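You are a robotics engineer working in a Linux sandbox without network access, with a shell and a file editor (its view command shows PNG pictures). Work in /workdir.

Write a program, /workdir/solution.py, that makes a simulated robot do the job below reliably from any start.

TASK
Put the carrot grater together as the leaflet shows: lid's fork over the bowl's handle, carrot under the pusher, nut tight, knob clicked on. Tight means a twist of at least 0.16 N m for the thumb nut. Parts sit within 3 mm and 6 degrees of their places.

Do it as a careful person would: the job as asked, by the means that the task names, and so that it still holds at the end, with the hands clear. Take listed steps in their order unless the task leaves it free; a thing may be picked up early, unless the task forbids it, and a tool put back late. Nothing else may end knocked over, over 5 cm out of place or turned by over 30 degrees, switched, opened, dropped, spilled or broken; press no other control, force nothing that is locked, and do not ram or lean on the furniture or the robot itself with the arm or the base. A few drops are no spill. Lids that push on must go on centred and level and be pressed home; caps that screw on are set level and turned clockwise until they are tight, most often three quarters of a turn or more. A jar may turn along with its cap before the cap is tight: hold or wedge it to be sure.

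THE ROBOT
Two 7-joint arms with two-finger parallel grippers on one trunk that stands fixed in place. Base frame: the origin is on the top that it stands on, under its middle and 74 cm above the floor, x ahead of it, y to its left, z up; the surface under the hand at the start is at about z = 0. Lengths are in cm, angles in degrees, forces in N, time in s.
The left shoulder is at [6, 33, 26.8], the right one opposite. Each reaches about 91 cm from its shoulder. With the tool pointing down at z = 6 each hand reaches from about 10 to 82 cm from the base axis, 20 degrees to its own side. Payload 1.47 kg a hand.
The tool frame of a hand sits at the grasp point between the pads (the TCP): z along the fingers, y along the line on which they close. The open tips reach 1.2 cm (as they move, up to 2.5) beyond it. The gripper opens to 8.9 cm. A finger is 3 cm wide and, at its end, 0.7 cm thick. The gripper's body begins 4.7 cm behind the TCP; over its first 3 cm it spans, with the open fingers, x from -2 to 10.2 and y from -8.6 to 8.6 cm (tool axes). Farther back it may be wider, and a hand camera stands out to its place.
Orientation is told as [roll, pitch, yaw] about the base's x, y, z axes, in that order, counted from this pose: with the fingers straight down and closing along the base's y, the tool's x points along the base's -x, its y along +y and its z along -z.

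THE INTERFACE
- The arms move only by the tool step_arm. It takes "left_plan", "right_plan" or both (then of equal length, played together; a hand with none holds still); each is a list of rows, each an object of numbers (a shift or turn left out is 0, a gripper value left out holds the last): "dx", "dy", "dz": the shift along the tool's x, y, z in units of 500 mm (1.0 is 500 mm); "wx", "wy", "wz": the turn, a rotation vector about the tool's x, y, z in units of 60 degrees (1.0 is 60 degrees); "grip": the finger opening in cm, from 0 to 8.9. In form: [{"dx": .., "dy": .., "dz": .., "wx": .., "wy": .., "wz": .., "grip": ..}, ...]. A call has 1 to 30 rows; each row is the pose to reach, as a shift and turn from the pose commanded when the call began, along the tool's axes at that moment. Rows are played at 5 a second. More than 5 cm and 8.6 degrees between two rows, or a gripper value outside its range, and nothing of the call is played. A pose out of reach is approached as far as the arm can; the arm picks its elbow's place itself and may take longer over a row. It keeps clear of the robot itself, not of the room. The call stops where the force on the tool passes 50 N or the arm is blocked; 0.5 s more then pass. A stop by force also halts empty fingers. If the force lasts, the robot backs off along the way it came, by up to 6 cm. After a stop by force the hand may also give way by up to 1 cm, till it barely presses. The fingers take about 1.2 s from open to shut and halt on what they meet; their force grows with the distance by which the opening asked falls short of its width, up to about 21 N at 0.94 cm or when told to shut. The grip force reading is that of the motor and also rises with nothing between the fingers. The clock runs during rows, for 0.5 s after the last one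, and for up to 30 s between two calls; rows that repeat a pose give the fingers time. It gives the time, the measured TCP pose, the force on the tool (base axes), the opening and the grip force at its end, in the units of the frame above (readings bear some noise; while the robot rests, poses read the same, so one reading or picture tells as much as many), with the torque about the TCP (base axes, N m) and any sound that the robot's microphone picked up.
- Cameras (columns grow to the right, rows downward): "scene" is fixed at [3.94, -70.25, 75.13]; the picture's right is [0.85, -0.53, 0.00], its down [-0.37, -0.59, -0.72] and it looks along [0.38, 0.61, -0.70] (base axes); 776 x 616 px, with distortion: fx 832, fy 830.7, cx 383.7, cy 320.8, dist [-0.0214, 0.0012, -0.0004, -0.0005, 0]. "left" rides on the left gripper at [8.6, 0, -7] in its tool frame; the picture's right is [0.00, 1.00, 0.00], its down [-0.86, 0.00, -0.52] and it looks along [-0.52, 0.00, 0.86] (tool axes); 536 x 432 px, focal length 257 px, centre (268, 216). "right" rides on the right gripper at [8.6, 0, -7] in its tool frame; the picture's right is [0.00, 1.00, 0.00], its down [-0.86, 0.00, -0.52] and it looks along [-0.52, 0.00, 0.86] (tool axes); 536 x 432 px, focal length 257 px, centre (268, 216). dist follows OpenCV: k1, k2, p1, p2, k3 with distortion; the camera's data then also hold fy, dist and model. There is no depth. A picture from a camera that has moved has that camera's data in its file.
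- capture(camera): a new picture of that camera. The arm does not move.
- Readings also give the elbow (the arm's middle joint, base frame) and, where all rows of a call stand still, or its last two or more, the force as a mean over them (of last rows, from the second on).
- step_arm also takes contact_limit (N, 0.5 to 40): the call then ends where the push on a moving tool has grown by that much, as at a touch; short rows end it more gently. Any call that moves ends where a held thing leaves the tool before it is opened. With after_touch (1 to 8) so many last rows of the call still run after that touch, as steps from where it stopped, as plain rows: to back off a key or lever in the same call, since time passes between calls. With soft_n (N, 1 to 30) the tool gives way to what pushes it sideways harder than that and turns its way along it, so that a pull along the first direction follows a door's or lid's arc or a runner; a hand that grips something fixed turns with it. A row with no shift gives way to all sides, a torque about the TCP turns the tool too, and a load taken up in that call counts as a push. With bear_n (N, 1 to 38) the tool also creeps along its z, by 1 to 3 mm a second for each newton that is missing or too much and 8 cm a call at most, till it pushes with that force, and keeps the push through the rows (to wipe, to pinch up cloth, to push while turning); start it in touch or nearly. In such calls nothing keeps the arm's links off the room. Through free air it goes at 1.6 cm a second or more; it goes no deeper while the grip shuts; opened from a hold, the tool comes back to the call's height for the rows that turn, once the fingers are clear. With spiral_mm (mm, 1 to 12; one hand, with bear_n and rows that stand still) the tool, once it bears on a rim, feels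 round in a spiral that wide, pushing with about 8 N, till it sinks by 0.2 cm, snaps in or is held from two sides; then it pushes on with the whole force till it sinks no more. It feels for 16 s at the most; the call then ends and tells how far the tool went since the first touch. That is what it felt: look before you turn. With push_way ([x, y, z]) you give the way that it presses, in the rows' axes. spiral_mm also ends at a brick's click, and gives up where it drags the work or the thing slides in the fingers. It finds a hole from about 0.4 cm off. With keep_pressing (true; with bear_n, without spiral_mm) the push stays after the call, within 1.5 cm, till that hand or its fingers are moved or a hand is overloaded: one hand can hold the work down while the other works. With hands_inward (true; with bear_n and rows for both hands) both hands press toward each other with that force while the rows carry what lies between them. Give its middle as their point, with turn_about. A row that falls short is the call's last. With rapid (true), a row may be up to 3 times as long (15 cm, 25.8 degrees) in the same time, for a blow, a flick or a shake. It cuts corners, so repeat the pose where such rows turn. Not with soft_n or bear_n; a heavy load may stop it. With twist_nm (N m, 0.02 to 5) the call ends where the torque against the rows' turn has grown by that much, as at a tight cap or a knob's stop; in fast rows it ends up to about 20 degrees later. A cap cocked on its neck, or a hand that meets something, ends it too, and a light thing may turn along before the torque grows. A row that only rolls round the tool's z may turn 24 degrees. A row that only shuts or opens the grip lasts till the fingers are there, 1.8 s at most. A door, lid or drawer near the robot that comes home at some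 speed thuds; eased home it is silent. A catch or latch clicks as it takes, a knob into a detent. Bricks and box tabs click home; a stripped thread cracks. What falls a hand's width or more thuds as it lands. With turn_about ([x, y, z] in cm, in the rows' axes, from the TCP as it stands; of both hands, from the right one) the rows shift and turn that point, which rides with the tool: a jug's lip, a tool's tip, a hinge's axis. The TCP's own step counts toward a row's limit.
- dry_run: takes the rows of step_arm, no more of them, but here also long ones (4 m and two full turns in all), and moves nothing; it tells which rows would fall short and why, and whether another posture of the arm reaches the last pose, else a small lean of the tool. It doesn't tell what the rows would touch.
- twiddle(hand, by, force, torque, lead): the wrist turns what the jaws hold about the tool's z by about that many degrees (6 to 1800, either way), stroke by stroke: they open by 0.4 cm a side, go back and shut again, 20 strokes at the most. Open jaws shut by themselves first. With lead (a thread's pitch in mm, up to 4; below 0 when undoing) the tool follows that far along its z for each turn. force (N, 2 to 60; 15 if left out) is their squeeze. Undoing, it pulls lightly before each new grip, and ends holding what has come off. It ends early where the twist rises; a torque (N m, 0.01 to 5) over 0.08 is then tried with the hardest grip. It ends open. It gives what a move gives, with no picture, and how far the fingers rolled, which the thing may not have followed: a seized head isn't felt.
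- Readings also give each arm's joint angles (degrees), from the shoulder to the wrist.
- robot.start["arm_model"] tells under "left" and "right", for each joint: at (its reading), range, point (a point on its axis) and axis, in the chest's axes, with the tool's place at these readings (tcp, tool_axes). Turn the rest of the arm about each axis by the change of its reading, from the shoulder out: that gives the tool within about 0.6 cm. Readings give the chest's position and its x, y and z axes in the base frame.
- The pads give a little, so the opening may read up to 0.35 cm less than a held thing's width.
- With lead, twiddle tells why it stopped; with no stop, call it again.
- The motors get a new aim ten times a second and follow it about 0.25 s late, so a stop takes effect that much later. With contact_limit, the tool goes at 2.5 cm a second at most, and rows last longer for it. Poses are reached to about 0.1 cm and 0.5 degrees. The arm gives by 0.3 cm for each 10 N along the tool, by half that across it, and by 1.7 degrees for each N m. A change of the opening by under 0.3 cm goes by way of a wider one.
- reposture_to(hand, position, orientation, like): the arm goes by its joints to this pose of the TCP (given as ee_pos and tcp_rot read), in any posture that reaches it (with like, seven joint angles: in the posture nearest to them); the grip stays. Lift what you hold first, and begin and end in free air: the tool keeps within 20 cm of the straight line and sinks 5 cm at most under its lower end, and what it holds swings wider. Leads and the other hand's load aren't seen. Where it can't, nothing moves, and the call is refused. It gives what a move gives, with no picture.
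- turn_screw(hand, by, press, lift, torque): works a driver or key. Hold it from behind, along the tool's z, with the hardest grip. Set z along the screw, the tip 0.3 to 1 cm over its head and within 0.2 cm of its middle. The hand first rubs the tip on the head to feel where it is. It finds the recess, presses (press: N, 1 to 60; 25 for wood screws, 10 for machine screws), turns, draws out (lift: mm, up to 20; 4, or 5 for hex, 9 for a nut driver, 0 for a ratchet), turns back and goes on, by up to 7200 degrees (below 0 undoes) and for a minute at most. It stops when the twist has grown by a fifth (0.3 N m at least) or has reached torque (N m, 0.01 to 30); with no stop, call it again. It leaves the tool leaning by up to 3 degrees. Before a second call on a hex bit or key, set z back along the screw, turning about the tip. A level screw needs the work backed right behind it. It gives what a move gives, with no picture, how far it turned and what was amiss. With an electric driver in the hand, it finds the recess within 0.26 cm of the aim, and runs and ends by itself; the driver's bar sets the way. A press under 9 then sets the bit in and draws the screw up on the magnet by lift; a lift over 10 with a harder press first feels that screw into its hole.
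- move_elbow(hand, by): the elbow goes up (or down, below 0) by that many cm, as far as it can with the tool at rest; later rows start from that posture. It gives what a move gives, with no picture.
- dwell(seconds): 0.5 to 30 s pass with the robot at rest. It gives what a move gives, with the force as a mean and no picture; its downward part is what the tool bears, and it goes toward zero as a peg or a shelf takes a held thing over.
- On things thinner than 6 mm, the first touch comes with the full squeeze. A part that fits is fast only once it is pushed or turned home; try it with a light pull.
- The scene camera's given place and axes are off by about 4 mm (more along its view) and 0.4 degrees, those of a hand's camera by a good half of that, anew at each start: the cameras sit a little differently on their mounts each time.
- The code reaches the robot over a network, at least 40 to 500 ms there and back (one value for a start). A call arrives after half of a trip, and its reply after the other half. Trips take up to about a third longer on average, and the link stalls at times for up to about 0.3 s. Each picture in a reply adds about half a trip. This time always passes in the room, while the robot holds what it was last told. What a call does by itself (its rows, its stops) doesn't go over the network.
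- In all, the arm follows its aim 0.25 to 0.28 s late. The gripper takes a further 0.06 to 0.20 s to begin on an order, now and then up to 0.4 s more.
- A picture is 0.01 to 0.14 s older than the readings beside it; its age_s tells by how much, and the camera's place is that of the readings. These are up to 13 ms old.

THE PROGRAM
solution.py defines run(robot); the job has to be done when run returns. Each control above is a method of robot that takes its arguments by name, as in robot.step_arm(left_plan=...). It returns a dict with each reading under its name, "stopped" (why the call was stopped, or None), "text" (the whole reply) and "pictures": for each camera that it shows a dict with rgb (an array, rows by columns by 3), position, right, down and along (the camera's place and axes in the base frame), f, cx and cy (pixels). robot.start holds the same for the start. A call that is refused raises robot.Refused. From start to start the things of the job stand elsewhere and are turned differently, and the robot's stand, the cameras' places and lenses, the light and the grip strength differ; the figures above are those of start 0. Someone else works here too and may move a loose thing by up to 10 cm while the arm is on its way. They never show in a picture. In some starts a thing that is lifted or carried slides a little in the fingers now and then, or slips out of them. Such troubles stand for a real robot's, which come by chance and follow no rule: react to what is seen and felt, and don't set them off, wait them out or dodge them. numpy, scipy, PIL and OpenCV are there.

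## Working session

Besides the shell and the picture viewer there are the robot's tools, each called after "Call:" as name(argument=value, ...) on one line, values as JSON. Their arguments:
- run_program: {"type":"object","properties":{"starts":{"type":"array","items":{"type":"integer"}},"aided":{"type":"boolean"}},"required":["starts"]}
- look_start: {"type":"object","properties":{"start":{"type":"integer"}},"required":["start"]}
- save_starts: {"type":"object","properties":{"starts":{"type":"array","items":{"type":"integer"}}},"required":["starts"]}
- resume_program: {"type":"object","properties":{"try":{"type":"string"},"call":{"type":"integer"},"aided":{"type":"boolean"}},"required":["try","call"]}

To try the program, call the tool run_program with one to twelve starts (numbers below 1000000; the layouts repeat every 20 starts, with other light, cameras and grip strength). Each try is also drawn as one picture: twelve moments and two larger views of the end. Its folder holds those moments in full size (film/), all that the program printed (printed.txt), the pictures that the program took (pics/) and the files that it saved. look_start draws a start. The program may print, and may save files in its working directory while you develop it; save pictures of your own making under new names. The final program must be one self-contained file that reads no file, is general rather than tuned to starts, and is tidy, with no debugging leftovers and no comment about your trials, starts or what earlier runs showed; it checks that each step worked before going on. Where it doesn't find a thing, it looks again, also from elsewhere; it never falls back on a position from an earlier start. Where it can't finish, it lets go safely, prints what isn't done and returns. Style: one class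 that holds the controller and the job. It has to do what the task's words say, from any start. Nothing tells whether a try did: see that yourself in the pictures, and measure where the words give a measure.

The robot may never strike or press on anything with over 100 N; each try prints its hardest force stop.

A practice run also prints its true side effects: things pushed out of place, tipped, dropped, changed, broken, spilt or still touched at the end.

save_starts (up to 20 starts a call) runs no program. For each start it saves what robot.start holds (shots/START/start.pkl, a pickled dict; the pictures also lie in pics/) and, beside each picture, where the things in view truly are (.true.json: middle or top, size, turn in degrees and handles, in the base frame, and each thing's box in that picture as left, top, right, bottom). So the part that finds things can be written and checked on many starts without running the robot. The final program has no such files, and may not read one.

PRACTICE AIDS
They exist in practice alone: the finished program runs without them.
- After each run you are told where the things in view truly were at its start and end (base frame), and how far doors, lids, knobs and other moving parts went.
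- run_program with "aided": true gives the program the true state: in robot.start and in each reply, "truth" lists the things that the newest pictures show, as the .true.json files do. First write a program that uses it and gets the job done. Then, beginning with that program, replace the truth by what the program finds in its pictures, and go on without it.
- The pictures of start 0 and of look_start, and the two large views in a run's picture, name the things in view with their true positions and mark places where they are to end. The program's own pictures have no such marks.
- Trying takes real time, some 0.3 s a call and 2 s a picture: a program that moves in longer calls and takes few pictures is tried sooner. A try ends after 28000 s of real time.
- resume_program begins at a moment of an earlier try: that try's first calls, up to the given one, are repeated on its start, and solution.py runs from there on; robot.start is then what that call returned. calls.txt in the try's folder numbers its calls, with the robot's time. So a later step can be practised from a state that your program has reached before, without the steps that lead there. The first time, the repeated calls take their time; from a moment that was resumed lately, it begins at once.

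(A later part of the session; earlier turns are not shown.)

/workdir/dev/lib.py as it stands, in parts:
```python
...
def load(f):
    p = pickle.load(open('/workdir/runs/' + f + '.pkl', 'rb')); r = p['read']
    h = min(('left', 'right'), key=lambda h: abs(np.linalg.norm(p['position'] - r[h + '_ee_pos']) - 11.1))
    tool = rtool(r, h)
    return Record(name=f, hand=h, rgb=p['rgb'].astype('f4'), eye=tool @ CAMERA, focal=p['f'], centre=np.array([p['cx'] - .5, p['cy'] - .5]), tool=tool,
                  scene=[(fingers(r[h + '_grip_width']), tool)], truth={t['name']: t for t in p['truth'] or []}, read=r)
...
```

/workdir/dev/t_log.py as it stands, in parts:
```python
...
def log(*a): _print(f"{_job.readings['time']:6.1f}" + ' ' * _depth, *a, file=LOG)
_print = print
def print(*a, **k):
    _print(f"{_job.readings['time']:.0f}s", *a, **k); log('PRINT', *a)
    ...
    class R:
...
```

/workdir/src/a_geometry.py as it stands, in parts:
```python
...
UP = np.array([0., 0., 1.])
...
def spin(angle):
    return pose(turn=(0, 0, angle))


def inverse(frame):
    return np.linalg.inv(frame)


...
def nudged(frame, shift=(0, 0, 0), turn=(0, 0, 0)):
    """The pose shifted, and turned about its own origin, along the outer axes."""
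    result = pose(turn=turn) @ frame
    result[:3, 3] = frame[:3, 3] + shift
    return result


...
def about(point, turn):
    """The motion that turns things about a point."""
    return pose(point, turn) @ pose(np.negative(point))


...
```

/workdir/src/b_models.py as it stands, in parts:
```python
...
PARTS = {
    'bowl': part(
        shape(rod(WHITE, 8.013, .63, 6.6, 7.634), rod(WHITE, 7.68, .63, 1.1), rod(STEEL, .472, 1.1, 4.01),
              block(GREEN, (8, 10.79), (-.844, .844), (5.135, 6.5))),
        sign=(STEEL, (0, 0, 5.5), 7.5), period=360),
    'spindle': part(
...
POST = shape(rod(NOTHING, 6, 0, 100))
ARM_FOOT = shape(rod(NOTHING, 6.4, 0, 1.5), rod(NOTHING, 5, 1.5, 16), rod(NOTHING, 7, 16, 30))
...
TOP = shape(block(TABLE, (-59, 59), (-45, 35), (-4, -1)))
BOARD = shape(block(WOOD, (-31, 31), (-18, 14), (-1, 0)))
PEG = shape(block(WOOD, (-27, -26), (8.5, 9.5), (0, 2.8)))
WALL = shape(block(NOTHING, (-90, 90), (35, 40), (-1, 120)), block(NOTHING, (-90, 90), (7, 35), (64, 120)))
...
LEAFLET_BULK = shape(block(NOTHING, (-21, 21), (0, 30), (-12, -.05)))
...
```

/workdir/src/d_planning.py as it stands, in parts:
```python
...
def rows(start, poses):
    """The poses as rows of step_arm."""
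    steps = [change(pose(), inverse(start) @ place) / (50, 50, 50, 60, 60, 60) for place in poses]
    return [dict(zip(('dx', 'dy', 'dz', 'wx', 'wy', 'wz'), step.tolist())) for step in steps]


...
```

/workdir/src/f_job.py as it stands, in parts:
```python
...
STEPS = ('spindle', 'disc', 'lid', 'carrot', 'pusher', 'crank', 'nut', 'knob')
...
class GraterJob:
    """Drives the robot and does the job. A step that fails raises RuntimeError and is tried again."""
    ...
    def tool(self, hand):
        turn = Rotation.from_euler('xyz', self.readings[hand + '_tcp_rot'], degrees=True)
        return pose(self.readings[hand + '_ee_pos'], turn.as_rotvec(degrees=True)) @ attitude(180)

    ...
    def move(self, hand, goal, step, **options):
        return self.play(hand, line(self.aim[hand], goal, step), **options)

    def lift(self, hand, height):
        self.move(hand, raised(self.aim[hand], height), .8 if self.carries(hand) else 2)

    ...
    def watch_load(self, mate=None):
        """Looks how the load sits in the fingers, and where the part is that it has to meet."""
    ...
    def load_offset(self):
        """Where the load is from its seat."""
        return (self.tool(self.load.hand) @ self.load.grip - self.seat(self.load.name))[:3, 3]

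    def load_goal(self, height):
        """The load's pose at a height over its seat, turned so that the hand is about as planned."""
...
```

```bash
cd /workdir; dev/lg 033_start36 "install knob" "xxxx" 400 | grep -v "refit \|look_over\|locate" | cut -c1-170 | awk 'NR<48 || NR>100' | head -120; grep -n "" runs/033_start36/calls.txt | awk -F: '$1>0' | grep -B3 -A6 " 694\.\| 693\." | cut -c1-200 | head -20
```

```text
1092.6 > install knob
1092.6 > pick knob
1092.6 plan knob = plan(right [ 24.43 -36.34 3.59] h0 t15 -> [34.24 -7.9 19.19] h-15 t15 spare 2.2 cost 0.8) 
1107.2 #82 right [ 24.34 -36.19 8.69] h-0 t15 TRUE [24.1, -36.3, 1.5] y-77.0 t0
1107.2 settle <1> = fit([ 24.08 -36.26 -0.03] y5.3 l0.0 s0.74 e129 sc1.00) 
1107.2 plan knob = plan(right [ 24.34 -36.31 3.56] h-10 t15 -> [34.24 -7.9 19.19] h-15 t15 spare 2.2 cost 0.6) 
1113.6 #83 right [ 24.4 -36.38 3.48] h-10 t15 TRUE [24.1, -36.3, 1.5] y-77.0 t0
1113.6 settle <1> = fit([ 24.05 -36.27 -0.05] y2.7 l0.0 s0.53 e132 sc0.69) 
1115.4 set_grip right 0 = None 2.31 F 23.6
1118.0 #84 right [ 24.45 -36.27 8.57] h-10 t15 TRUE [24.1, -36.2, 6.6] y-77.0 t0
1118.0 held fit([ 0.57 -0.02 3.5 ] y-168.1 l164.8 s0.57 e125) moved [ 0. -0.02 0. 0.07 0.12 -0.02]
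1118.0 > insert 
1126.7 PRINT Trouble: the knob slipped out of the fingers.
1126.7 > install knob
1132.5 #85 right [33.9 -1.97 22.9 ] h-60 t-0 TRUE [53.0, -56.1, 1.5] y126.0 t180
1136.8 #86 right [34.22 -1.97 22.88] h15 t-0 TRUE [53.0, -56.1, 1.5] y126.0 t180
1141.1 #87 right [34.17 -1.99 22.91] h90 t0 TRUE [53.0, -56.1, 1.5] y126.0 t180
1141.1 height_over_seat knob <3> <2> = inf fit([33.98 -7.78 15.59] y-92.1 l0.3 s0.06 e353)
1141.1 sits knob = False 
1141.1 > pick knob
1141.1 > search knob
1149.4 #88 right [36.18 -5.89 23.55] h42 t-15 TRUE [53.0, -56.1, 1.5] y126.0 t180
1153.7 #89 right [32.87 -5.05 23.65] h112 t-15 TRUE [53.0, -56.1, 1.5] y126.0 t180
1160.6 #90 right [36.6 -9.26 23.59] h-28 t-15 TRUE [53.0, -56.1, 1.5] y126.0 t180
1164.7 #91 right [38.56 -6.23 26.56] h20 t-31 TRUE [53.0, -56.1, 1.5] y126.0 t180
1167.3 #92 right [23.31 -6.96 25.92] h30 t-10 TRUE [53.0, -56.1, 1.5] y126.0 t180
1171.4 #93 right [ 41.34 -34.84 26.51] h0 t-31 TRUE [53.0, -56.1, 1.5] y126.0 t180
1171.4 settle <1> = fit([ 52.74 -55.16 1.04] y-72.0 l87.5 s0.52 e61 sc0.91) 
1171.4 settle <1> = fit([ 53.14 -56.52 -0.04] y-0.0 l0.0 s0.61 e68 sc1.00) 
1171.4 search = True 
1171.4 plan knob = plan(right [ 52.88 -56.59 3.55] h15 t-15 -> [33.83 -8.02 19.2 ] h45 t-15 spare 2.2 cost 0.6) 
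1179.6 #94 right [ 52.82 -56.41 8.64] h15 t-15 TRUE [53.0, -56.1, 1.5] y126.0 t180
1179.6 settle <1> = fit([ 52.93 -56.15 -0.09] y1.1 l6.4 s0.52 e123 sc0.82) 
1179.6 plan knob = plan(right [ 52.56 -56.14 3.18] h1 t-6 -> [34.02 -7.83 18.9 ] h45 t-0 spare 2.2 cost 0.3) 
1186.7 #95 right [ 52.72 -56.3 3.18] h1 t-6 TRUE [53.0, -56.1, 1.5] y126.0 t180
1186.7 settle <1> = fit([ 52.8 -56.06 -0.11] y-4.4 l8.5 s0.37 e139 sc0.53) 
1188.6 PRINT Trouble: the knob is not where it was.
1188.6 > install knob
1188.6 > pick knob
1188.6 > search knob
1193.4 #96 right [ 55.64 -57.46 23.69] h-26 t-15 TRUE [53.0, -56.1, 1.5] y126.0 t180
1193.4 settle <1> = fit([ 54.34 -56.9 1.03] y152.1 l87.5 s0.46 e59 sc0.77) 
1193.4 settle <1> = fit([ 52.82 -56.07 -0.04] y-0.2 l0.0 s0.48 e66 sc0.87) 
1193.4 search = True 
1193.4 plan knob = plan(right [ 52.82 -56.07 3.25] h-30 t-0 -> [34.02 -7.83 18.9 ] h45 t0 spare 2.2 cost 0.5) 
1200.7 #97 right [ 52.78 -56.03 8.21] h-30 t-0 TRUE [53.0, -56.1, 1.5] y126.0 t180
1200.7 settle <1> = fit([ 52.98 -56.15 0.07] y-8.7 l7.8 s0.58 e128 sc0.90) 
1307.3 held fit([-0.19 -0.06 3.42] y-36.9 l178.1 s0.45 e125) moved [-0.01 -0.01 0.01 0.07 -0.13 -0. ]
1311.6 play right <19> = False c2.5 at [34.09 -7.72 20.46] h45 t-1 off [-0.09 0.03 -1.69] F [-0.2, 0.0, -0.2] T [-0.01, -0.01, 0.01] g 2.21 r11 H [ 0.08 -0.03 1.44]
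1312.5 #116 right [34. -7.65 20.94] h45 t-1 TRUE [34.3, -7.5, 19.1] y-150.0 t173
1312.5 held fit([-0.19 -0.06 3.42] y-35.6 l178.0 s0.44 e120) moved [ 0. 0. 0. 0.05 -0.01 0. ]
1316.5 play right <18> = False c2.5 at [34.15 -7.68 20.48] h45 t-1 off [-0.1 0.05 -1.71] F [-0.3, 0.5, -0.2] T [0.01, 0.01, 0.0] g 2.21 r9 H [0.14 0. 1.46]
1317.5 #117 right [34.13 -7.7 20.88] h45 t-1 TRUE [34.4, -7.5, 19.1] y-150.0 t173
1317.5 held fit([-0.19 -0.06 3.42] y-36.7 l177.9 s0.42 e123) moved [ 0. -0. -0. 0.13 -0.12 -0. ]
1321.7 play right <19> = False c2.5 at [34.04 -7.77 20.48] h45 t-1 off [-0.11 0.01 -1.7 ] F [0.0, -0.5, 0.4] T [0.01, -0.01, 0.01] g 2.21 r9 H [ 0.03 -0.07 1.45]
1322.6 #118 right [33.9 -7.73 20.86] h45 t-1 TRUE [34.2, -7.6, 19.1] y-150.0 t173
1322.6 held fit([-0.2 -0.06 3.42] y-42.1 l177.8 s0.44 e123) moved [-0. 0. -0. 0.01 -0.13 -0. ]
1327.0 play right <18> = False c2.5 at [34.13 -7.64 20.47] h45 t-2 off [-0.02 0.06 -1.7 ] F [0.3, 0.7, 0.8] T [-0.02, -0.01, -0.02] g 2.21 r10 H [0.14 0.06 1.45]
1328.0 #119 right [34.07 -7.55 20.87] h45 t-2 TRUE [34.3, -7.4, 19.1] y-150.0 t174
1328.0 held fit([-0.2 -0.07 3.42] y-37.6 l178.0 s0.43 e119) moved [-0. -0.01 -0. -0.14 0.21 0. ]
1332.3 play right <19> = False c2.5 at [33.87 -7.82 20.52] h45 t-1 off [ 0.06 0.02 -1.74] F [0.7, 0.2, 0.4] T [-0.02, 0.03, 0.02] g 2.21 r9 H [-0.18 -0.14 1.49]
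1333.5 PRINT Trouble: the knob did not go in.
1333.5 > install knob
1333.5 > set_down 
1356.8 #120 right [34.1 -1.98 23.07] h-60 t0 TRUE [57.8, -46.0, 1.1] y75.0 t88
1361.1 #121 right [34.12 -2.05 22.99] h15 t0 TRUE [57.8, -46.0, 1.1] y75.0 t88
1365.4 #122 right [34.18 -1.98 22.86] h90 t-0 TRUE [57.8, -46.0, 1.1] y75.0 t88
1365.4 height_over_seat knob <3> <2> = inf fit([33.95 -7.79 15.6 ] y-92.0 l0.3 s0.07 e359)
1365.4 sits knob = False 
1365.4 > pick knob
1365.4 > search knob
1374.6 #123 right [36.11 -5.8 23.67] h42 t-15 TRUE [57.8, -46.0, 1.1] y75.0 t88
1379.0 #124 right [32.88 -5.02 23.89] h112 t-15 TRUE [57.8, -46.0, 1.1] y75.0 t88
1385.9 #125 right [36.56 -9.2 23.73] h-28 t-15 TRUE [57.8, -46.0, 1.1] y75.0 t88
1390.0 #126 right [38.54 -6.25 26.47] h20 t-31 TRUE [57.8, -46.0, 1.1] y75.0 t88
1392.7 #127 right [23.31 -7.08 26.08] h30 t-10 TRUE [57.8, -46.0, 1.1] y75.0 t88
1396.8 #128 right [ 41.35 -34.95 26.39] h0 t-31 TRUE [57.8, -46.0, 1.1] y75.0 t88
1396.8 settle <1> = fit([ 58.2 -45.85 -0.04] y0.0 l0.0 s0.37 e70 sc0.69) 
1396.8 settle <1> = fit([ 59.38 -46.29 1.04] y169.5 l87.5 s0.76 e58 sc1.15) 
1396.8 search = True 
1396.8 plan knob = plan(right [ 56.85 -45.82 3.09] h-11 t-17 -> [34. -9.76 18.27] h-90 t70 spare 2.2 cost 2.2) 
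1403.5 #129 right [ 57. -45.81 8.17] h-10 t-17 TRUE [57.8, -46.0, 1.1] y75.0 t88
1403.5 settle <1> = fit([ 59.27 -46.26 1.02] y168.9 l87.5 s0.62 e112 sc0.94) 
1403.5 plan knob = plan(right [ 56.74 -45.76 3.07] h-11 t-18 -> [34. -9.76 18.27] h-90 t70 spare 2.2 cost 2.0) 
1408.8 #130 right [ 56.58 -45.64 2.96] h-11 t-17 TRUE [57.8, -46.0, 1.1] y75.0 t88
1408.8 settle <1> = fit([ 59.26 -46.19 1.04] y169.5 l87.5 s0.49 e126 sc0.65) 
1410.6 set_grip right 0 = None 2.38 F 24.2
1413.1 #131 right [ 56.59 -45.79 8.03] h-11 t-17 TRUE [57.8, -46.0, 6.2] y72.0 t87
1413.1 held fit([ 2.03 -0.02 2.62] y0.2 l109.5 s0.70 e124) moved [-0. -0.02 -0.03 -0.02 0.26 0.05]
1413.1 > insert 
1418.6 PRINT Trouble: the knob slipped out of the fingers.
1418.6 > install knob
1425.6 #132 right [34.24 -1.9 22.99] h-60 t-0 TRUE [61.1, -38.8, 1.1] y-52.0 t87
1429.9 #133 right [34.34 -2.02 22.95] h15 t-0 TRUE [61.1, -38.8, 1.1] y-52.0 t87
1434.3 #134 right [34.32 -2.05 22.87] h90 t-0 TRUE [61.1, -38.8, 1.1] y-52.0 t87
1434.3 height_over_seat knob <3> <2> = inf fit([34.02 -7.71 15.61] y-92.1 l1.1 s0.07 e336)
1434.3 sits knob = False 
1434.3 > pick knob
1434.3 > search knob
1441.9 #135 right [36.28 -5.8 23.55] h42 t-15 TRUE [61.1, -38.8, 1.1] y-52.0 t87
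1446.2 #136 right [32.96 -5.14 23.6 ] h112 t-15 TRUE [61.1, -38.8, 1.1] y-52.0 t87
1453.1 #137 right [36.68 -9.17 23.59] h-28 t-15 TRUE [61.1, -38.8, 1.1] y-52.0 t87
1457.2 #138 right [38.54 -6.29 26.55] h20 t-31 TRUE [61.1, -38.8, 1.1] y-52.0 t87
1459.9 #139 right [23.29 -6.84 26.19] h30 t-10 TRUE [61.1, -38.8, 1.1] y-52.0 t87
1463.9 #140 right [ 41.28 -34.91 26.6 ] h0 t-31 TRUE [61.1, -38.8, 1.1] y-52.0 t87
1463.9 settle <1> = fit([ 61.17 -38.3 -0.04] y-0.0 l0.0 s0.35 e67 sc0.67) 
1463.9 settle <1> = fit([ 62.42 -37.95 1.04] y-145.7 l87.5 s0.64 e57 sc1.02) 
1463.9 search = True 
1463.9 plan knob = plan(right [ 59.84 -39.71 3.33] h-146 t42 -> [33.47 -9.89 18.9 ] h75 t-45 spare 2.0 cost 1.7) 
1478.1 #141 right [ 59.84 -39.77 8.26] h-146 t42 TRUE [61.1, -38.8, 1.1] y-52.0 t87
1478.1 settle <1> = fit([ 62.44 -37.89 1.06] y-144.6 l87.5 s0.63 e127 sc0.89) 
1478.1 reaches right <3> <1> <12> <2> = False [3, 1, 12, 2]
1478.1 reaches right <0> <1> <0> <2> = False [0, 1, 0, 2]
1478.1 reaches right <0> <1> <0> <2> = False [0, 1, 0, 2]
1478.1 plan knob = plan(right [ 60.03 -39.6 3.23] h-145 t32 -> [31.99 -7.81 18.73] h-0 t-55 spare 2.2 cost 1.7) 
1486.2 #142 right [ 59.95 -39.67 3.27] h-145 t33 TRUE [61.1, -38.8, 1.1] y-52.0 t87
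1486.2 settle <1> = fit([ 62.35 -38. 1.02] y-146.1 l84.8 s0.68 e90 sc0.87) 
1488.0 set_grip right 0 = None 2.36 F 24.4
1490.6 #143 right [ 59.97 -39.74 8.25] h-145 t32 TRUE [61.2, -38.9, 6.2] y-51.0 t86
1490.6 held fit([-1.38 -0.03 3.33] y-179.6 l125.3 s0.69 e87) moved [-0.13 -0.03 -0.14 0.55 -2.44 -0.2 ]
285:285 688.9 s step_arm
286:286 692.1 s step_arm
287:287 692.1 s capture
288:288 694.0 s step_arm
289:289 696.3 s step_arm
290:290 697.5 s step_arm
291:291 699.8 s step_arm
292:292 704.2 s step_arm
293:293 706.0 s step_arm
294:294 706.0 s capture
```

```bash
cd /workdir; dev/lg 033_start34 "install disc" "install lid" 400 | grep -v "refit spindle\|look_over\|locate\|> pick\|> search\|search =\|> install\|reaches" | cut -c1-190 | head -100
```

```text
 219.9 plan disc = plan(right [ 41.9 -25.38 4.1 ] h96 t34 -> [39.6 7.3 9.1] h-60 t40 spare 2.2 cost 1.5) 
 234.2 #24 right [ 41.93 -25.43 9.1 ] h96 t34 TRUE [42.0, -25.8, 1.5] y48.0 t6
 234.2 settle <1> = fit([ 41.98 -25.74 0.61] y48.8 l5.9 s0.65 e363 sc1.03) 
 234.2 plan disc = plan(right [ 42.13 -25.27 4.02] h79 t34 -> [38.39 7.82 9.1 ] h-165 t40 spare 2.2 cost 1.2) 
 242.1 #25 right [ 42.12 -25.29 4. ] h79 t34 TRUE [42.0, -25.8, 1.5] y48.0 t6
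 242.1 settle <1> = fit([ 42.04 -25.46 0.7 ] y67.1 l6.0 s0.46 e315 sc0.76) 
 244.8 set_grip right 0 = None 2.99 F 27.9
 247.6 #26 right [ 42.1 -25.23 9.11] h79 t34 TRUE [42.0, -25.8, 6.6] y48.0 t6
 247.6 held fit([1.62 0.02 2.93] y168.1 l139.6 s0.46 e293) moved [-0.08 0.02 0.09 -0.03 0.19 0.04]
 247.6 > insert 
 261.4 #27 right [38.58 7.98 21.86] h177 t40 TRUE [39.4, 7.9, 19.4] y146.0 t0
 261.4 held fit([ 1.55 -0.05 3.02] y167.6 l140.0 s0.50 e292) moved [-0.07 -0.07 0.1 0.13 -0.38 -0.1 ]
 277.3 play right <72> = False c2.5 at [38.41 8.12 10.51] h178 t40 off [ 0.03 -0.02 -1.69] F [-0.2, -0.7, 0.5] T [-0.01, 0.05, 0.04] g 2.99 r29 H [-0.02 0.03 1.44]
 278.4 #28 right [38.48 8.17 10.99] h178 t40 TRUE [39.3, 8.1, 8.5] y147.0 t0
 278.4 held fit([ 1.54 -0.06 3.03] y167.7 l140.1 s0.61 e272) moved [-0.01 -0. 0.01 -0.04 -0.11 0.04]
 278.4 refit bowl <1> <1> = False fit([39.17 8.01 0.95] y-89.8 l0.0 s0.31 e316)
 278.4 PRINT Trouble: the bowl is not where it was.
 278.4 > set_down 
 302.6 play right <28> = False c2.5 at [ 42.25 -25.03 4.03] h79 t34 off [-0.02 -0.04 -0.17] F [-0.1, -0.1, 0.3] T [0.08, -0.09, -0.01] g 2.99 r28 H [ 2.88 -33.46 -5.1 ]
 302.6 > let_go 
 312.5 #29 right [39.14 7.97 22.89] h90 t-0 TRUE [42.1, -25.6, 1.5] y48.0 t6
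 317.4 #30 right [39.19 8.02 23. ] h15 t-0 TRUE [42.1, -25.6, 1.5] y48.0 t6
 322.3 #31 right [39.17 8.07 22.89] h-60 t0 TRUE [42.1, -25.6, 1.5] y48.0 t6
 322.3 refit bowl <3> = True fit([39.19 8.03 0.96] y-90.2 l0.0 s0.78 e1158)
 322.3 sits disc = False 
 322.3 plan disc = plan(right [ 41.74 -25. 4.07] h111 t35 -> [39.6 7.31 9.1 ] h-60 t40 spare 2.2 cost 1.5) 
 340.6 #32 right [ 41.67 -25.07 8.98] h112 t35 TRUE [42.1, -25.6, 1.5] y48.0 t6
 340.6 settle <1> = fit([ 42.06 -25.52 0.65] y48.7 l6.1 s0.64 e358 sc1.03) 
 340.6 plan disc = plan(right [ 41.43 -25.33 4.04] h137 t36 -> [38.39 8.24 9.1 ] h165 t40 spare 2.2 cost 1.2) 
 349.7 #33 right [ 41.43 -25.3 3.95] h137 t36 TRUE [42.1, -25.6, 1.5] y48.0 t6
 349.7 settle <1> = fit([ 41.97 -25.47 0.68] y50.9 l6.1 s0.50 e308 sc0.78) 
 353.1 set_grip right 0 = None 2.98 F 27.4
 355.9 #34 right [ 41.37 -25.36 9.16] h137 t36 TRUE [42.0, -25.7, 6.7] y47.0 t6
 355.9 held fit([ 1.48 -0.05 3.03] y92.0 l139.5 s0.43 e290) moved [-0.05 -0.05 0.09 0.07 0.18 -0.05]
 355.9 > insert 
 362.4 PRINT Trouble: the disc slipped out of the fingers.
 369.3 #35 right [39.1 7.96 22.75] h90 t0 TRUE [42.2, -25.3, 1.5] y48.0 t6
 374.1 #36 right [39.15 8. 22.81] h15 t-0 TRUE [42.2, -25.3, 1.5] y48.0 t6
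 379.0 #37 right [39.05 7.98 22.81] h-60 t-0 TRUE [42.2, -25.3, 1.5] y48.0 t6
 379.0 refit bowl <3> = True fit([39.18 8. 0.95] y-90.1 l0.0 s0.78 e1158)
 379.0 height_over_seat disc <3> <2> = inf fit([39.26 8.08 5.08] y-69.0 l3.1 s0.25 e742)
 379.0 sits disc = False 
 390.4 #38 right [41.11 10.26 23.7 ] h51 t-15 TRUE [42.2, -25.3, 1.5] y48.0 t6
 395.3 #39 right [37.62 10.54 23.6 ] h121 t-15 TRUE [42.2, -25.3, 1.5] y48.0 t6
 395.3 settle <1> = fit([ 42.4 -26.6 -0.04] y30.0 l0.0 s0.76 e12 sc0.93) 
 395.3 plan disc = plan(right [ 42.99 -27.18 3.31] h-45 t40 -> [38.35 8. 9.09] h-179 t40 spare 2.2 cost 1.5) 
 415.0 #40 right [ 43.01 -27.22 8.25] h-45 t40 TRUE [42.2, -25.3, 1.5] y48.0 t6
 415.0 settle <1> = fit([ 42.53 -25.91 -0.12] y75.4 l1.0 s0.14 e256 sc0.36) 
 415.0 PRINT Trouble: the disc is not where it was.
 424.6 #41 right [ 45.35 -26.05 23.65] h10 t-15 TRUE [42.2, -25.3, 1.5] y48.0 t6
 424.6 settle <1> = fit([ 42.14 -25.2 0.78] y47.1 l6.5 s0.73 e282 sc1.11) 
 424.6 plan disc = plan(right [ 41.62 -26.17 4.04] h-135 t44 -> [38.38 8.21 9.09] h166 t40 spare 2.2 cost 1.4) 
 441.9 #42 right [ 41.59 -26.3 8.93] h-135 t44 TRUE [42.2, -25.3, 1.5] y48.0 t6
 441.9 settle <1> = fit([ 42.24 -25.21 0.63] y47.3 l6.4 s0.72 e315 sc1.10) 
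 441.9 plan disc = plan(right [ 41.86 -26.31 3.88] h-119 t46 -> [39.19 7.18 9.09] h-89 t40 spare 2.0 cost 1.4) 
 451.4 #43 right [ 41.86 -26.29 3.84] h-119 t46 TRUE [42.2, -25.3, 1.5] y48.0 t6
 451.4 settle <1> = fit([ 42.2 -25.28 0.67] y94.5 l6.4 s0.55 e298 sc0.82) 
 454.3 set_grip right 0 = None 2.86 F 28.0
 457.1 #44 right [ 41.91 -26.37 8.78] h-119 t46 TRUE [42.3, -25.3, 6.4] y48.0 t6
 457.1 held fit([ 1.5 -0.05 3.02] y32.2 l140.0 s0.50 e292) moved [-0.03 -0.05 0.04 0.01 0.05 -0.01]
 457.1 > insert 
 471.0 #45 right [39.71 7.46 21.98] h-47 t40 TRUE [39.1, 8.1, 19.5] y119.0 t0
 471.0 held fit([ 1.49 -0.05 3. ] y32.1 l140.1 s0.71 e292) moved [-0.01 -0. -0.01 0.01 -0.18 -0.03]
 487.0 play right <72> = False c2.5 at [39.77 7.38 10.52] h-47 t40 off [-0.1 0.02 -1.76] F [0.3, 0.6, 1.0] T [0.0, -0.03, 0.0] g 2.86 r29 H [ 0.09 -0.01 1.51]
 488.2 #46 right [39.71 7.35 10.86] h-47 t40 TRUE [39.1, 8.0, 8.4] y118.0 t0
 488.2 held fit([ 1.49 -0.06 3.01] y32.3 l140.1 s0.64 e272) moved [ 0. -0. 0.01 -0.06 0.07 0.02]
 488.2 refit bowl <1> <1> = True fit([39.19 8.02 0.94] y-88.7 l0.0 s0.36 e292)
 492.7 play right <19> = False c2.5 at [39.73 7.45 10.53] h-47 t40 off [-0.06 -0.06 -1.76] F [-0.7, -0.4, 0.1] T [-0.01, 0.02, -0.02] g 2.86 r5 H [0.05 0.06 1.51]
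 494.0 #47 right [39.65 7.39 10.92] h-47 t40 TRUE [39.1, 8.0, 8.5] y118.0 t0
 494.0 held fit([ 1.49 -0.06 3.01] y32.3 l140.1 s0.65 e272) moved [-0. -0. 0. -0.01 0. -0.02]
 494.0 refit bowl <1> <1> = True fit([39.2 7.99 0.94] y-88.8 l0.0 s0.37 e282)
 498.5 play right <19> = False c2.5 at [39.75 7.41 10.54] h-47 t40 off [-0.02 -0.08 -1.77] F [0.3, -0.2, 0.3] T [-0.02, -0.01, 0.05] g 2.86 r5 H [0.07 0.02 1.52]
 499.7 #48 right [39.73 7.35 10.96] h-47 t40 TRUE [39.2, 8.0, 8.5] y118.0 t0
 499.7 held fit([ 1.49 -0.06 3.02] y32.4 l140.1 s0.63 e273) moved [ 0. 0. 0. -0.02 0.02 -0. ]
 499.7 refit bowl <1> <1> = True fit([39.25 8.02 0.95] y-89.1 l0.0 s0.38 e283)
 504.2 play right <19> = False c2.5 at [39.64 7.44 10.62] h-43 t40 off [ 0.02 0.04 -1.85] F [0.9, 0.4, 0.1] T [-0.01, 0.0, 0.01] g 2.86 r4 H [-0.05 0.03 1.6 ]
 505.5 #49 right [39.61 7.42 11.11] h-43 t40 TRUE [39.0, 8.0, 8.6] y122.0 t1
 505.5 held fit([ 1.49 -0.06 3.01] y32.3 l140.1 s0.64 e271) moved [-0. -0. -0. 0.02 -0.02 -0.04]
 505.5 refit bowl <1> <1> = True fit([39.25 8. 0.94] y-89.4 l0.0 s0.38 e271)
 511.0 play right <20> = False c2.5 at [39.76 7.3 10.53] h-50 t40 off [-0.01 -0.05 -1.76] F [0.1, 1.0, -0.5] T [0.01, 0.01, 0.01] g 2.86 r7 H [ 0.11 -0.06 1.51]
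 512.2 #50 right [39.82 7.22 10.91] h-50 t40 TRUE [39.3, 7.8, 8.5] y115.0 t0
 512.2 held fit([ 1.5 -0.06 3.02] y32.3 l140.0 s0.62 e273) moved [ 0. 0. 0.01 -0.02 0.07 0. ]
 512.2 refit bowl <1> <1> = True fit([39.26 8.03 0.95] y-89.0 l0.0 s0.35 e285)
 516.9 play right <19> = False c2.5 at [39.63 7.47 10.61] h-47 t40 off [-0.05 0.04 -1.83] F [-0.6, -0.4, -0.7] T [-0.01, 0.0, -0.01] g 2.86 r4 H [-0.06 0.08 1.58]
 518.1 #51 right [39.6 7.47 11.08] h-47 t40 TRUE [39.0, 8.1, 8.6] y118.0 t0
 518.1 held fit([ 1.5 -0.06 3.02] y32.4 l140.0 s0.64 e266) moved [ 0. 0. -0. -0.04 -0. 0.01]
 518.1 refit bowl <1> <1> = False fit([39.26 8.02 0.95] y-89.1 l0.0 s0.33 e270)
 518.1 PRINT Trouble: the bowl is not where it was.
 518.1 > set_down 
 547.9 #52 right [39.16 7.95 22.95] h-60 t-0 TRUE [41.9, -25.4, 1.5] y47.0 t6
 552.7 #53 right [39.09 7.98 22.85] h15 t-0 TRUE [41.9, -25.4, 1.5] y47.0 t6
 557.6 #54 right [39.1 7.98 22.84] h90 t0 TRUE [41.9, -25.4, 1.5] y47.0 t6
 557.6 refit bowl <3> = True fit([39.17 8.01 0.95] y-90.2 l0.0 s0.79 e1158)
 557.6 height_over_seat disc <3> <2> = inf fit([39.29 8.1 5.33] y-64.9 l1.6 s0.24 e749)
 557.6 sits disc = False 
 567.6 #55 right [40.89 10.33 23.61] h51 t-15 TRUE [41.9, -25.4, 1.5] y47.0 t6
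 572.4 #56 right [37.5 10.48 23.63] h121 t-15 TRUE [41.9, -25.4, 1.5] y47.0 t6
 572.4 settle <1> = fit([ 42.02 -26.79 -0.04] y33.0 l0.0 s0.74 e16 sc0.90) 
 572.4 plan disc = plan(right [ 42.84 -26.74 3.31] h3 t40 -> [39.76 7.43 9.09] h-44 t40 spare 2.2 cost 1.8) 
 591.6 #57 right [ 42.71 -26.8 8.27] h3 t40 TRUE [41.9, -25.4, 1.5] y47.0 t6
```

```bash
cd /workdir; dev/lg 033_start25 "install nut" "insert" 400 | grep -v "refit spindle\|look_over\|locate\|> pick\|> search\|search =\|> install" | cut -c1-170 | head -42; dev/lg 033_start24 "install disc" "insert" 400 | cut -c1-150| sed -n 3,12p;  for s in 23 24 25 26 27 28 34 36; do grep -B1 -A0 "screw *=\|travel left\|> look_over" runs/033_start$s/log.txt >/dev/null; sed -n '/> screw/,/> look_over/p' runs/033_start$s/log.txt | grep "play left" | tail -5 | sed -E 's/.* T \[[-0-9.]+, [-0-9.]+, ([-0-9.]+)\].*/\1/' | tr '\n' ' '; grep -c "snap" runs/033_start$s/log.txt; done
```

```text
1325.6 plan nut = plan(right [ 27.38 -20.63 3.69] h51 t-0 -> [ 39.01 -15.67 19.38] h30 t0 spare 2.0 cost 0.9) 
1338.5 #166 right [ 27.53 -20.76 8.72] h51 t-0 TRUE [27.3, -20.4, 1.7] y-11.0 t0
1338.5 settle <1> = fit([ 27.31 -20.35 0.96] y33.4 l0.0 s0.69 e160 sc1.02) 
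1338.5 plan nut = plan(right [ 27.31 -20.35 3.7 ] h48 t-0 -> [ 39.01 -15.67 19.38] h30 t0 spare 2.0 cost 0.7) 
1344.4 #167 right [ 27.25 -20.27 3.71] h49 t-0 TRUE [27.3, -20.4, 1.7] y-11.0 t0
1344.4 settle <1> = fit([ 27.27 -20.34 0.96] y32.9 l0.0 s0.42 e29 sc0.50) 
1346.6 PRINT Trouble: the nut is not where it was.
1350.8 travel right [ 29.86 -18.84 23.67] h31 t-15 = None J [ 32 -55 -1 162 -1 58 1] elbow z 47.9
1352.4 #168 right [ 29.8 -18.72 23.62] h31 t-15 TRUE [27.3, -20.4, 1.7] y-11.0 t0
1352.4 settle <1> = fit([ 43.13 -11.79 7.91] y37.8 l0.0 s0.14 e120 sc0.27) 
1352.4 settle <1> = fit([ 27.29 -20.38 0.96] y-9.4 l0.0 s0.65 e70 sc1.00) 
1352.4 plan nut = plan(right [ 26.64 -19.85 4.07] h141 t40 -> [ 39.44 -16.4 19.77] h-60 t40 spare 2.2 cost 1.3) 
1365.5 #169 right [ 26.51 -19.95 8.99] h140 t40 TRUE [27.3, -20.4, 1.7] y-11.0 t0
1365.5 settle <1> = fit([ 27.36 -20.41 0.95] y-7.0 l0.0 s0.62 e189 sc1.00) 
1365.5 reaches right <3> <1> <9> <2> = False [3, 1, 9, 2]
1365.5 plan nut = plan(right [ 27.36 -20.41 3.69] h53 t-0 -> [ 39.01 -15.67 19.38] h30 t0 spare 2.0 cost 1.3) 
1374.2 #170 right [ 27.46 -20.38 8.68] h53 t-0 TRUE [27.3, -20.4, 1.7] y-11.0 t0
1374.2 settle <1> = fit([ 27.3 -20.36 0.96] y-9.8 l0.0 s0.71 e158 sc1.06) 
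1374.2 plan nut = plan(right [ 26.65 -19.82 4.08] h140 t40 -> [ 39.44 -16.4 19.77] h-60 t40 spare 2.2 cost 1.2) 
1382.9 #171 right [ 26.46 -19.57 9.06] h140 t40 TRUE [27.3, -20.4, 1.7] y-11.0 t0
1382.9 settle <1> = fit([ 27.36 -20.42 0.96] y-9.9 l0.0 s0.67 e189 sc1.04) 
1382.9 reaches right <3> <1> <9> <2> = False [3, 1, 9, 2]
1382.9 plan nut = plan(right [ 27.36 -20.42 3.69] h50 t-0 -> [ 39.01 -15.67 19.38] h30 t0 spare 2.0 cost 1.3) 
1391.4 #172 right [ 27.31 -20.51 8.63] h50 t0 TRUE [27.3, -20.4, 1.7] y-11.0 t0
1391.4 settle <1> = fit([ 27.28 -20.38 0.96] y-11.0 l0.0 s0.71 e160 sc1.07) 
1391.4 plan nut = plan(right [ 26.65 -19.83 4.08] h139 t40 -> [ 39.44 -16.4 19.77] h-60 t40 spare 2.2 cost 1.2) 
1391.4 PRINT Trouble: the hand did not settle over the nut.
1391.4 plan nut = plan(right [ 27.28 -20.38 3.7 ] h49 t-0 -> [ 39.01 -15.67 19.38] h30 t0 spare 2.0 cost 1.2) 
1396.6 #173 right [ 27.27 -20.41 8.65] h49 t-0 TRUE [27.3, -20.4, 1.7] y-11.0 t0
1396.6 settle <1> = fit([ 27.31 -20.36 0.96] y-11.9 l0.0 s0.70 e159 sc1.04) 
1396.6 plan nut = plan(right [ 27.31 -20.36 3.7 ] h48 t-0 -> [ 39.01 -15.67 19.38] h30 t0 spare 2.0 cost 1.2) 
1403.0 #174 right [ 27.36 -20.32 3.72] h48 t-0 TRUE [27.3, -20.4, 1.7] y-11.0 t0
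1403.0 settle <1> = fit([ 27.29 -20.37 0.96] y-10.6 l0.0 s0.23 e17 sc0.31) 
1405.2 PRINT Trouble: the nut is not where it was.
1410.2 #175 right [ 29.91 -18.9 23.75] h31 t-15 TRUE [27.3, -20.4, 1.7] y-11.0 t0
1410.2 settle <1> = fit([ 27.31 -20.38 0.96] y35.7 l0.0 s0.69 e70 sc1.03) 
1410.2 plan nut = plan(right [ 27.31 -20.38 3.69] h171 t0 -> [ 39.01 -15.67 19.38] h30 t-0 spare 2.2 cost 1.4) 
1423.0 #176 right [ 27.42 -20.48 8.57] h170 t-0 TRUE [27.3, -20.4, 1.7] y-11.0 t0
1423.0 settle <1> = fit([ 27.34 -20.37 0.96] y34.7 l0.0 s0.76 e157 sc1.15) 
1423.0 plan nut = plan(right [ 27.34 -20.37 3.69] h170 t0 -> [ 39.01 -15.67 19.38] h30 t-0 spare 2.2 cost 1.3) 
1428.7 #177 right [ 27.32 -20.24 3.74] h170 t-0 TRUE [27.3, -20.4, 1.7] y-11.0 t0
1428.7 settle <1> = fit([ 27.39 -20.39 0.96] y34.0 l0.0 s0.71 e204 sc0.97) 
 212.8 reaches right <6> <1> <8> <2> = False [6, 1, 8, 2]
 212.8 plan disc = plan(right [ 30.25 -29.35 4.37] h-37 t45 -> [39.57 2.27 9.06] h-60 t40 spare 2.2 cost 1.4) 
 219.8 #24 right [ 30.15 -29.3 9.35] h-37 t45 TRUE [29.6, -28.4, 1.7] y-28.0 t8
 219.8 settle <1> = fit([ 29.65 -28.19 0.84] y61.8 l8.1 s0.68 e309 sc1.06) 
 219.8 reaches right <4> <1> <8> <2> = False [4, 1, 8, 2]
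 219.8 reaches right <5> <1> <8> <2> = False [5, 1, 8, 2]
 219.8 reaches right <5> <1> <8> <2> = False [5, 1, 8, 2]
 219.8 reaches right <3> <1> <8> <2> = False [3, 1, 8, 2]
 219.8 plan disc = plan(right [ 30.22 -28.06 4.23] h49 t34 -> [39.57 2.27 9.06] h-60 t40 spare 2.2 cost 1.2) 
 231.0 #25 right [ 30.08 -28.02 9.18] h49 t34 TRUE [24.2, -31.3, 1.4] y-28.0 t6
0.08 0.09 0.16 0.19 0.3 1
0.07 0.14 0.17 0.31 1
0.11 0.2 0.23 0.27 1
0.12 0.18 0.28 1
0.07 0.15 0.17 0.22 0.25 1
0.07 0.18 0.27 1
0.07 0.12 0.18 0.22 0.31 1
0.12 0.18 0.25 1
```

```bash
cd /workdir; cat dev/build.py dev/sub.py; head -5 runs/033_start25/calls.txt; ls runs/033_start25 | grep -v pkl; cat > dev/mkresume.py <<'E'
# usage: mkresume.py run snapshot -> writes dev/t_state.py, prints the call to resume at
import sys, pickle, base64
run, n = sys.argv[1], int(sys.argv[2])
d = pickle.load(open(f'/workdir/runs/{run}/s{n:03d}.pkl', 'rb')); d.pop('rgb'); d.pop('truth')
calls = [l.split() for l in open(f'/workdir/runs/{run}/calls.txt') if l.strip().endswith('capture')]
print('call', calls[n - 1 - d.get('first', 0)])
open('/workdir/dev/t_state.py', 'w').write(f'''
import base64
STATE = pickle.loads(base64.b64decode({base64.b64encode(pickle.dumps(d))!r}))
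def restored(robot):
    global _job, _cur
    j = _job = GraterJob(robot); S = STATE
    j.mount, j.tint, j.places, j.built = S['mount'], S['tint'], S['places'], S['built']
    j.ground = list(zip((TOP, BOARD), S['ground'])); j.room = list(zip((POST, ARM_FOOT, ARM_FOOT, PEG, WALL, LEAFLET_BULK), S['room']))
    j.parked = {{'left', 'right'}} - {{S['hand']}}; _cur = STEPS[min(len(j.built) - 1, 7)]
    if S['load']:
        name, grip = S['load']; k = PARTS[name]; rest = S.get('rest', S['tool'] @ grip)
        j.load = Record(hand=S['hand'], name=name, kind=k, pinch=k.pinches[0], grip=grip, stops=[S['tool']], clicked=False, detour=False, opening=k.pinches[0].width + 2, rest=rest, back=rest @ inverse(grip))
    return j
''')
E
python3 dev/mkresume.py 033_start25 56
```

```text
import sys, glob
s = ''.join(open(f).read() + '\n' for f in sorted(glob.glob('/workdir/src/[a-z]_*.py'))).rstrip('\n') + '\n'
for t in sys.argv[1:]: s += '\n\n' + open(f'/workdir/dev/{t}.py').read()
open('/workdir/solution.py', 'w').write(s)
def sub(f, a, b):
    f = '/workdir/src/' + dict(a='a_geometry', b='b_models', c='c_vision', d='d_planning', e='e_grasps', f='f_job')[f] + '.py'
    s = open(f).read()
    if isinstance(a, tuple):
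        assert s.count(a[0]) == 1, (f, a[0], s.count(a[0])); i = s.index(a[0]); j = s.index(a[1], i) if a[1] else len(s); s = s[:i] + b + s[j:]
    else:
        assert s.count(a) == 1, (f, a, s.count(a)); s = s.replace(a, b)
    open(f, 'w').write(s)
1 2.0 s step_arm
2 8.6 s step_arm
3 11.0 s step_arm
4 12.0 s move_elbow
5 13.9 s step_arm
calls.txt
film
film.png
log.txt
pics
printed.txt
solution.py
call ['197', '506.6', 's', 'capture']
```

```bash
cd /workdir; cat > dev/t_w.py <<'E'
def wiggle(j, force, radius, twist, **opt):
    h = j.load.hand; start = j.aim[h]; hub = (start @ j.load.grip)[:3, 3]; t = np.arange(1, 31) / 30
    poses = [nudged(about(hub, twist * np.sin(2 * np.pi * s) * UP) @ start, radius * np.sin(np.pi * s) ** .5 * spin(360 * 5 * s)[:3, 0] if s < 1 else 0) for s in t]
    t0 = j.readings['time']
    j.readings = j.robot.step_arm(**{h + '_plan': rows(start, poses)}, bear_n=force, push_way=(-UP @ start[:3, :3]).tolist(), **opt)
    j.aim[h] = j.tool(h); R = j.readings
    log('wiggle', force, radius, twist, opt, 'H', j.load_offset(), 'F', R[h + '_wrist_force'], 'T', R[h + '_torque'], R['stopped'], f"{R['time'] - t0:.1f}s")
def run(robot):
    j = restored(robot); rng = np.random.default_rng(1); h = j.load.hand
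    try:
        for i, (force, radius, twist) in enumerate([(2, .15, 10)] * 4 + [(1, .2, 12)] * 4 + [(3, .2, 12)] * 4 + [(2, .3, 12)] * 4 + [(2, .05, 12)] * 2):
            j.watch_load('spindle')
            shift, turn = np.r_[rng.normal(0, .05, 2), 0], rng.choice([-1, 1]) * rng.uniform(4, 8)
            j.move(h, nudged(j.load_goal(1.55), shift, turn * UP) @ inverse(j.load.grip), .3)
            log('TRIAL', shift, round(turn, 1), 'H', j.load_offset(), j.readings[h + '_wrist_force'])
            for k in range(2):
                wiggle(j, force, radius, twist)
                if i == 0 and k == 0: log(j.readings['text'])
                if j.load_offset()[2] < .8: break
            _print(force, radius, k, j.load_offset())
            j.lift(h, 1.75 - j.load_offset()[2])
    except Exception: _print(traceback.format_exc()[-900:])
E
python3 dev/build.py t_log t_state t_w
```

```text
(no output)
```

Call:
resume_program(try="033_start25", call=197, aided=true)

```text
start 25: the program ran to its end; ended at 502 s after 1 calls; force stops 0; side effects: none; picture: runs/034_start25/film.png
truly, at the start (base frame, cm): drive spindle middle [44.3, 13.6, 8.7], turned 88.0 degrees; grating disc middle [49.6, -47.9, 1.8], turned 85.0 degrees; grater lid middle [26.6, 3.6, 3.7], turned -19.0 degrees; carrot piece middle [28.6, -52.3, 1.9], turned 65.0 degrees; food pusher middle [46.9, -3.8, 3.2], turned -153.0 degrees; crank arm middle [14.4, -25.1, 1.3], turned -46.0 degrees; thumb nut middle [27.4, -20.6, 1.7], turned -11.0 degrees; crank knob middle [18.3, -41.6, 1.5], turned 110.0 degrees; grater bowl middle [39.2, -18.4, 4.3], turned -90.0 degrees; grater board middle [37.2, -17.0, 1.9], turned -90.0 degrees; leaflet middle [64.2, -17.0, 13.3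], turned -90.0 degrees
truly, at the end (base frame, cm): drive spindle middle [39.2, -17.0, 9.5], turned 29.0 degrees; grating disc middle [39.2, -16.9, 6.6], turned 119.0 degrees; grater lid middle [26.6, 3.6, 3.7], turned -19.0 degrees; carrot piece middle [28.6, -52.3, 1.9], turned 65.0 degrees; food pusher middle [46.9, -3.8, 3.2], turned -153.0 degrees; crank arm middle [14.4, -25.1, 1.3], turned -46.0 degrees; thumb nut middle [27.4, -20.6, 1.7], turned -11.0 degrees; crank knob middle [18.3, -41.6, 1.5], turned 110.0 degrees; grater bowl middle [39.2, -18.4, 4.3], turned -90.0 degrees; grater board middle [37.2, -17.0, 1.9], turned -90.0 degrees; leaflet middle [64.2, -17.0, 13.3], turned -90.0 degrees
Traceback (most recent call last):
  File "solution.py", line 1684, in run
    j.watch_load('spindle')
    ~~~~~~~~~~~~^^^^^^^^^^^
  File "solution.py", line 1195, in watch_load
    raise RuntimeError(f'the {load.name} does not look right in the fingers')
RuntimeError: the crank does not look right in the fingers
```

View /workdir/runs/034_start25/film.png

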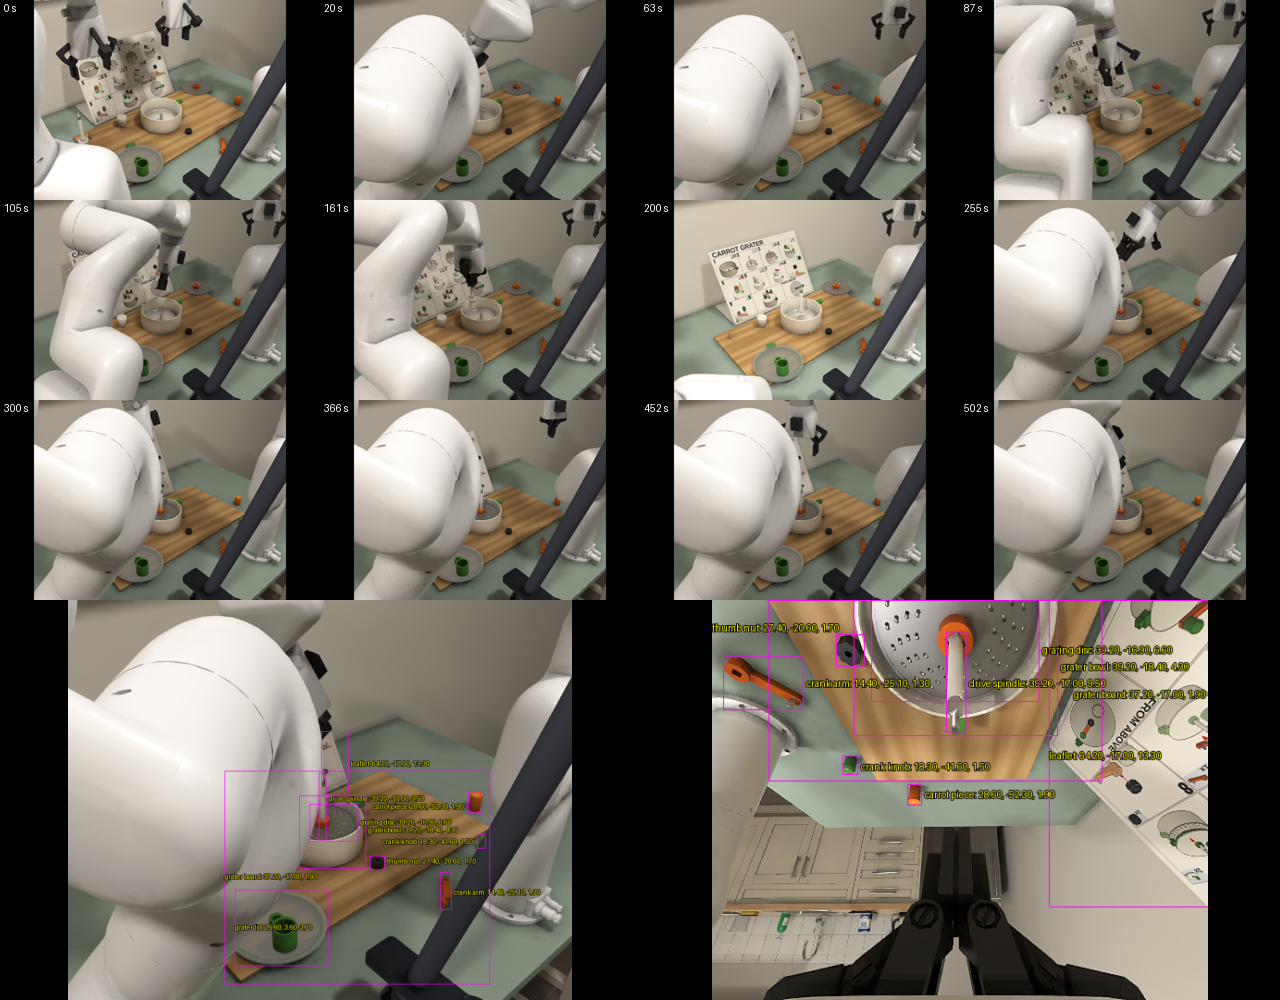

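```bash
cd /workdir; cat runs/034_start25/log.txt | cut -c1-200; tail -4 runs/034_start25/calls.txt; sed -n '190,198p' runs/033_start25/calls.txt; grep -c . runs/033_start25/calls.txt; grep -c dry runs/033_start25/calls.txt; diff <(awk '{print $1,$2,$4}' runs/033_start25/calls.txt | head -197) <(awk '{print $1,$2,$4}' runs/034_start25/calls.txt| head -197) | head -20
```

```text
 502.3 #1 right [ 39.36 -16.31  27.01] h89 t31 TRUE [14.4, -25.1, 1.3] y-46.0 t0
 502.3 fit_held rec rec [ 1.06 -0.02  3.03] h150 t-27 <1> = fit([ 0.84 -0.07  2.68] y23.6 l146.7 s0.22 e69) moved [-0.22 -0.05 -0.34  2.53  2.73  2.51]
195 501.3 s step_arm
196 502.3 s step_arm
197 502.3 s capture
198 502.4 s capture
190 486.9 s capture
191 494.3 s step_arm
192 497.9 s step_arm
193 498.0 s capture
194 500.1 s step_arm
195 505.6 s step_arm
196 506.5 s step_arm
197 506.6 s capture
198 508.9 s step_arm
881
44
3,4c3,4
< 3 11.0 step_arm
< 4 12.0 move_elbow
---
> 3 10.9 step_arm
> 4 11.9 move_elbow
6,9c6,9
< 6 20.6 step_arm
< 7 21.3 step_arm
< 8 21.4 capture
< 9 23.8 step_arm
---
> 6 20.5 step_arm
> 7 21.2 step_arm
> 8 21.3 capture
> 9 23.7 step_arm
11,23c11,23
< 11 27.7 step_arm
< 12 27.7 capture
< 13 31.0 step_arm
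```

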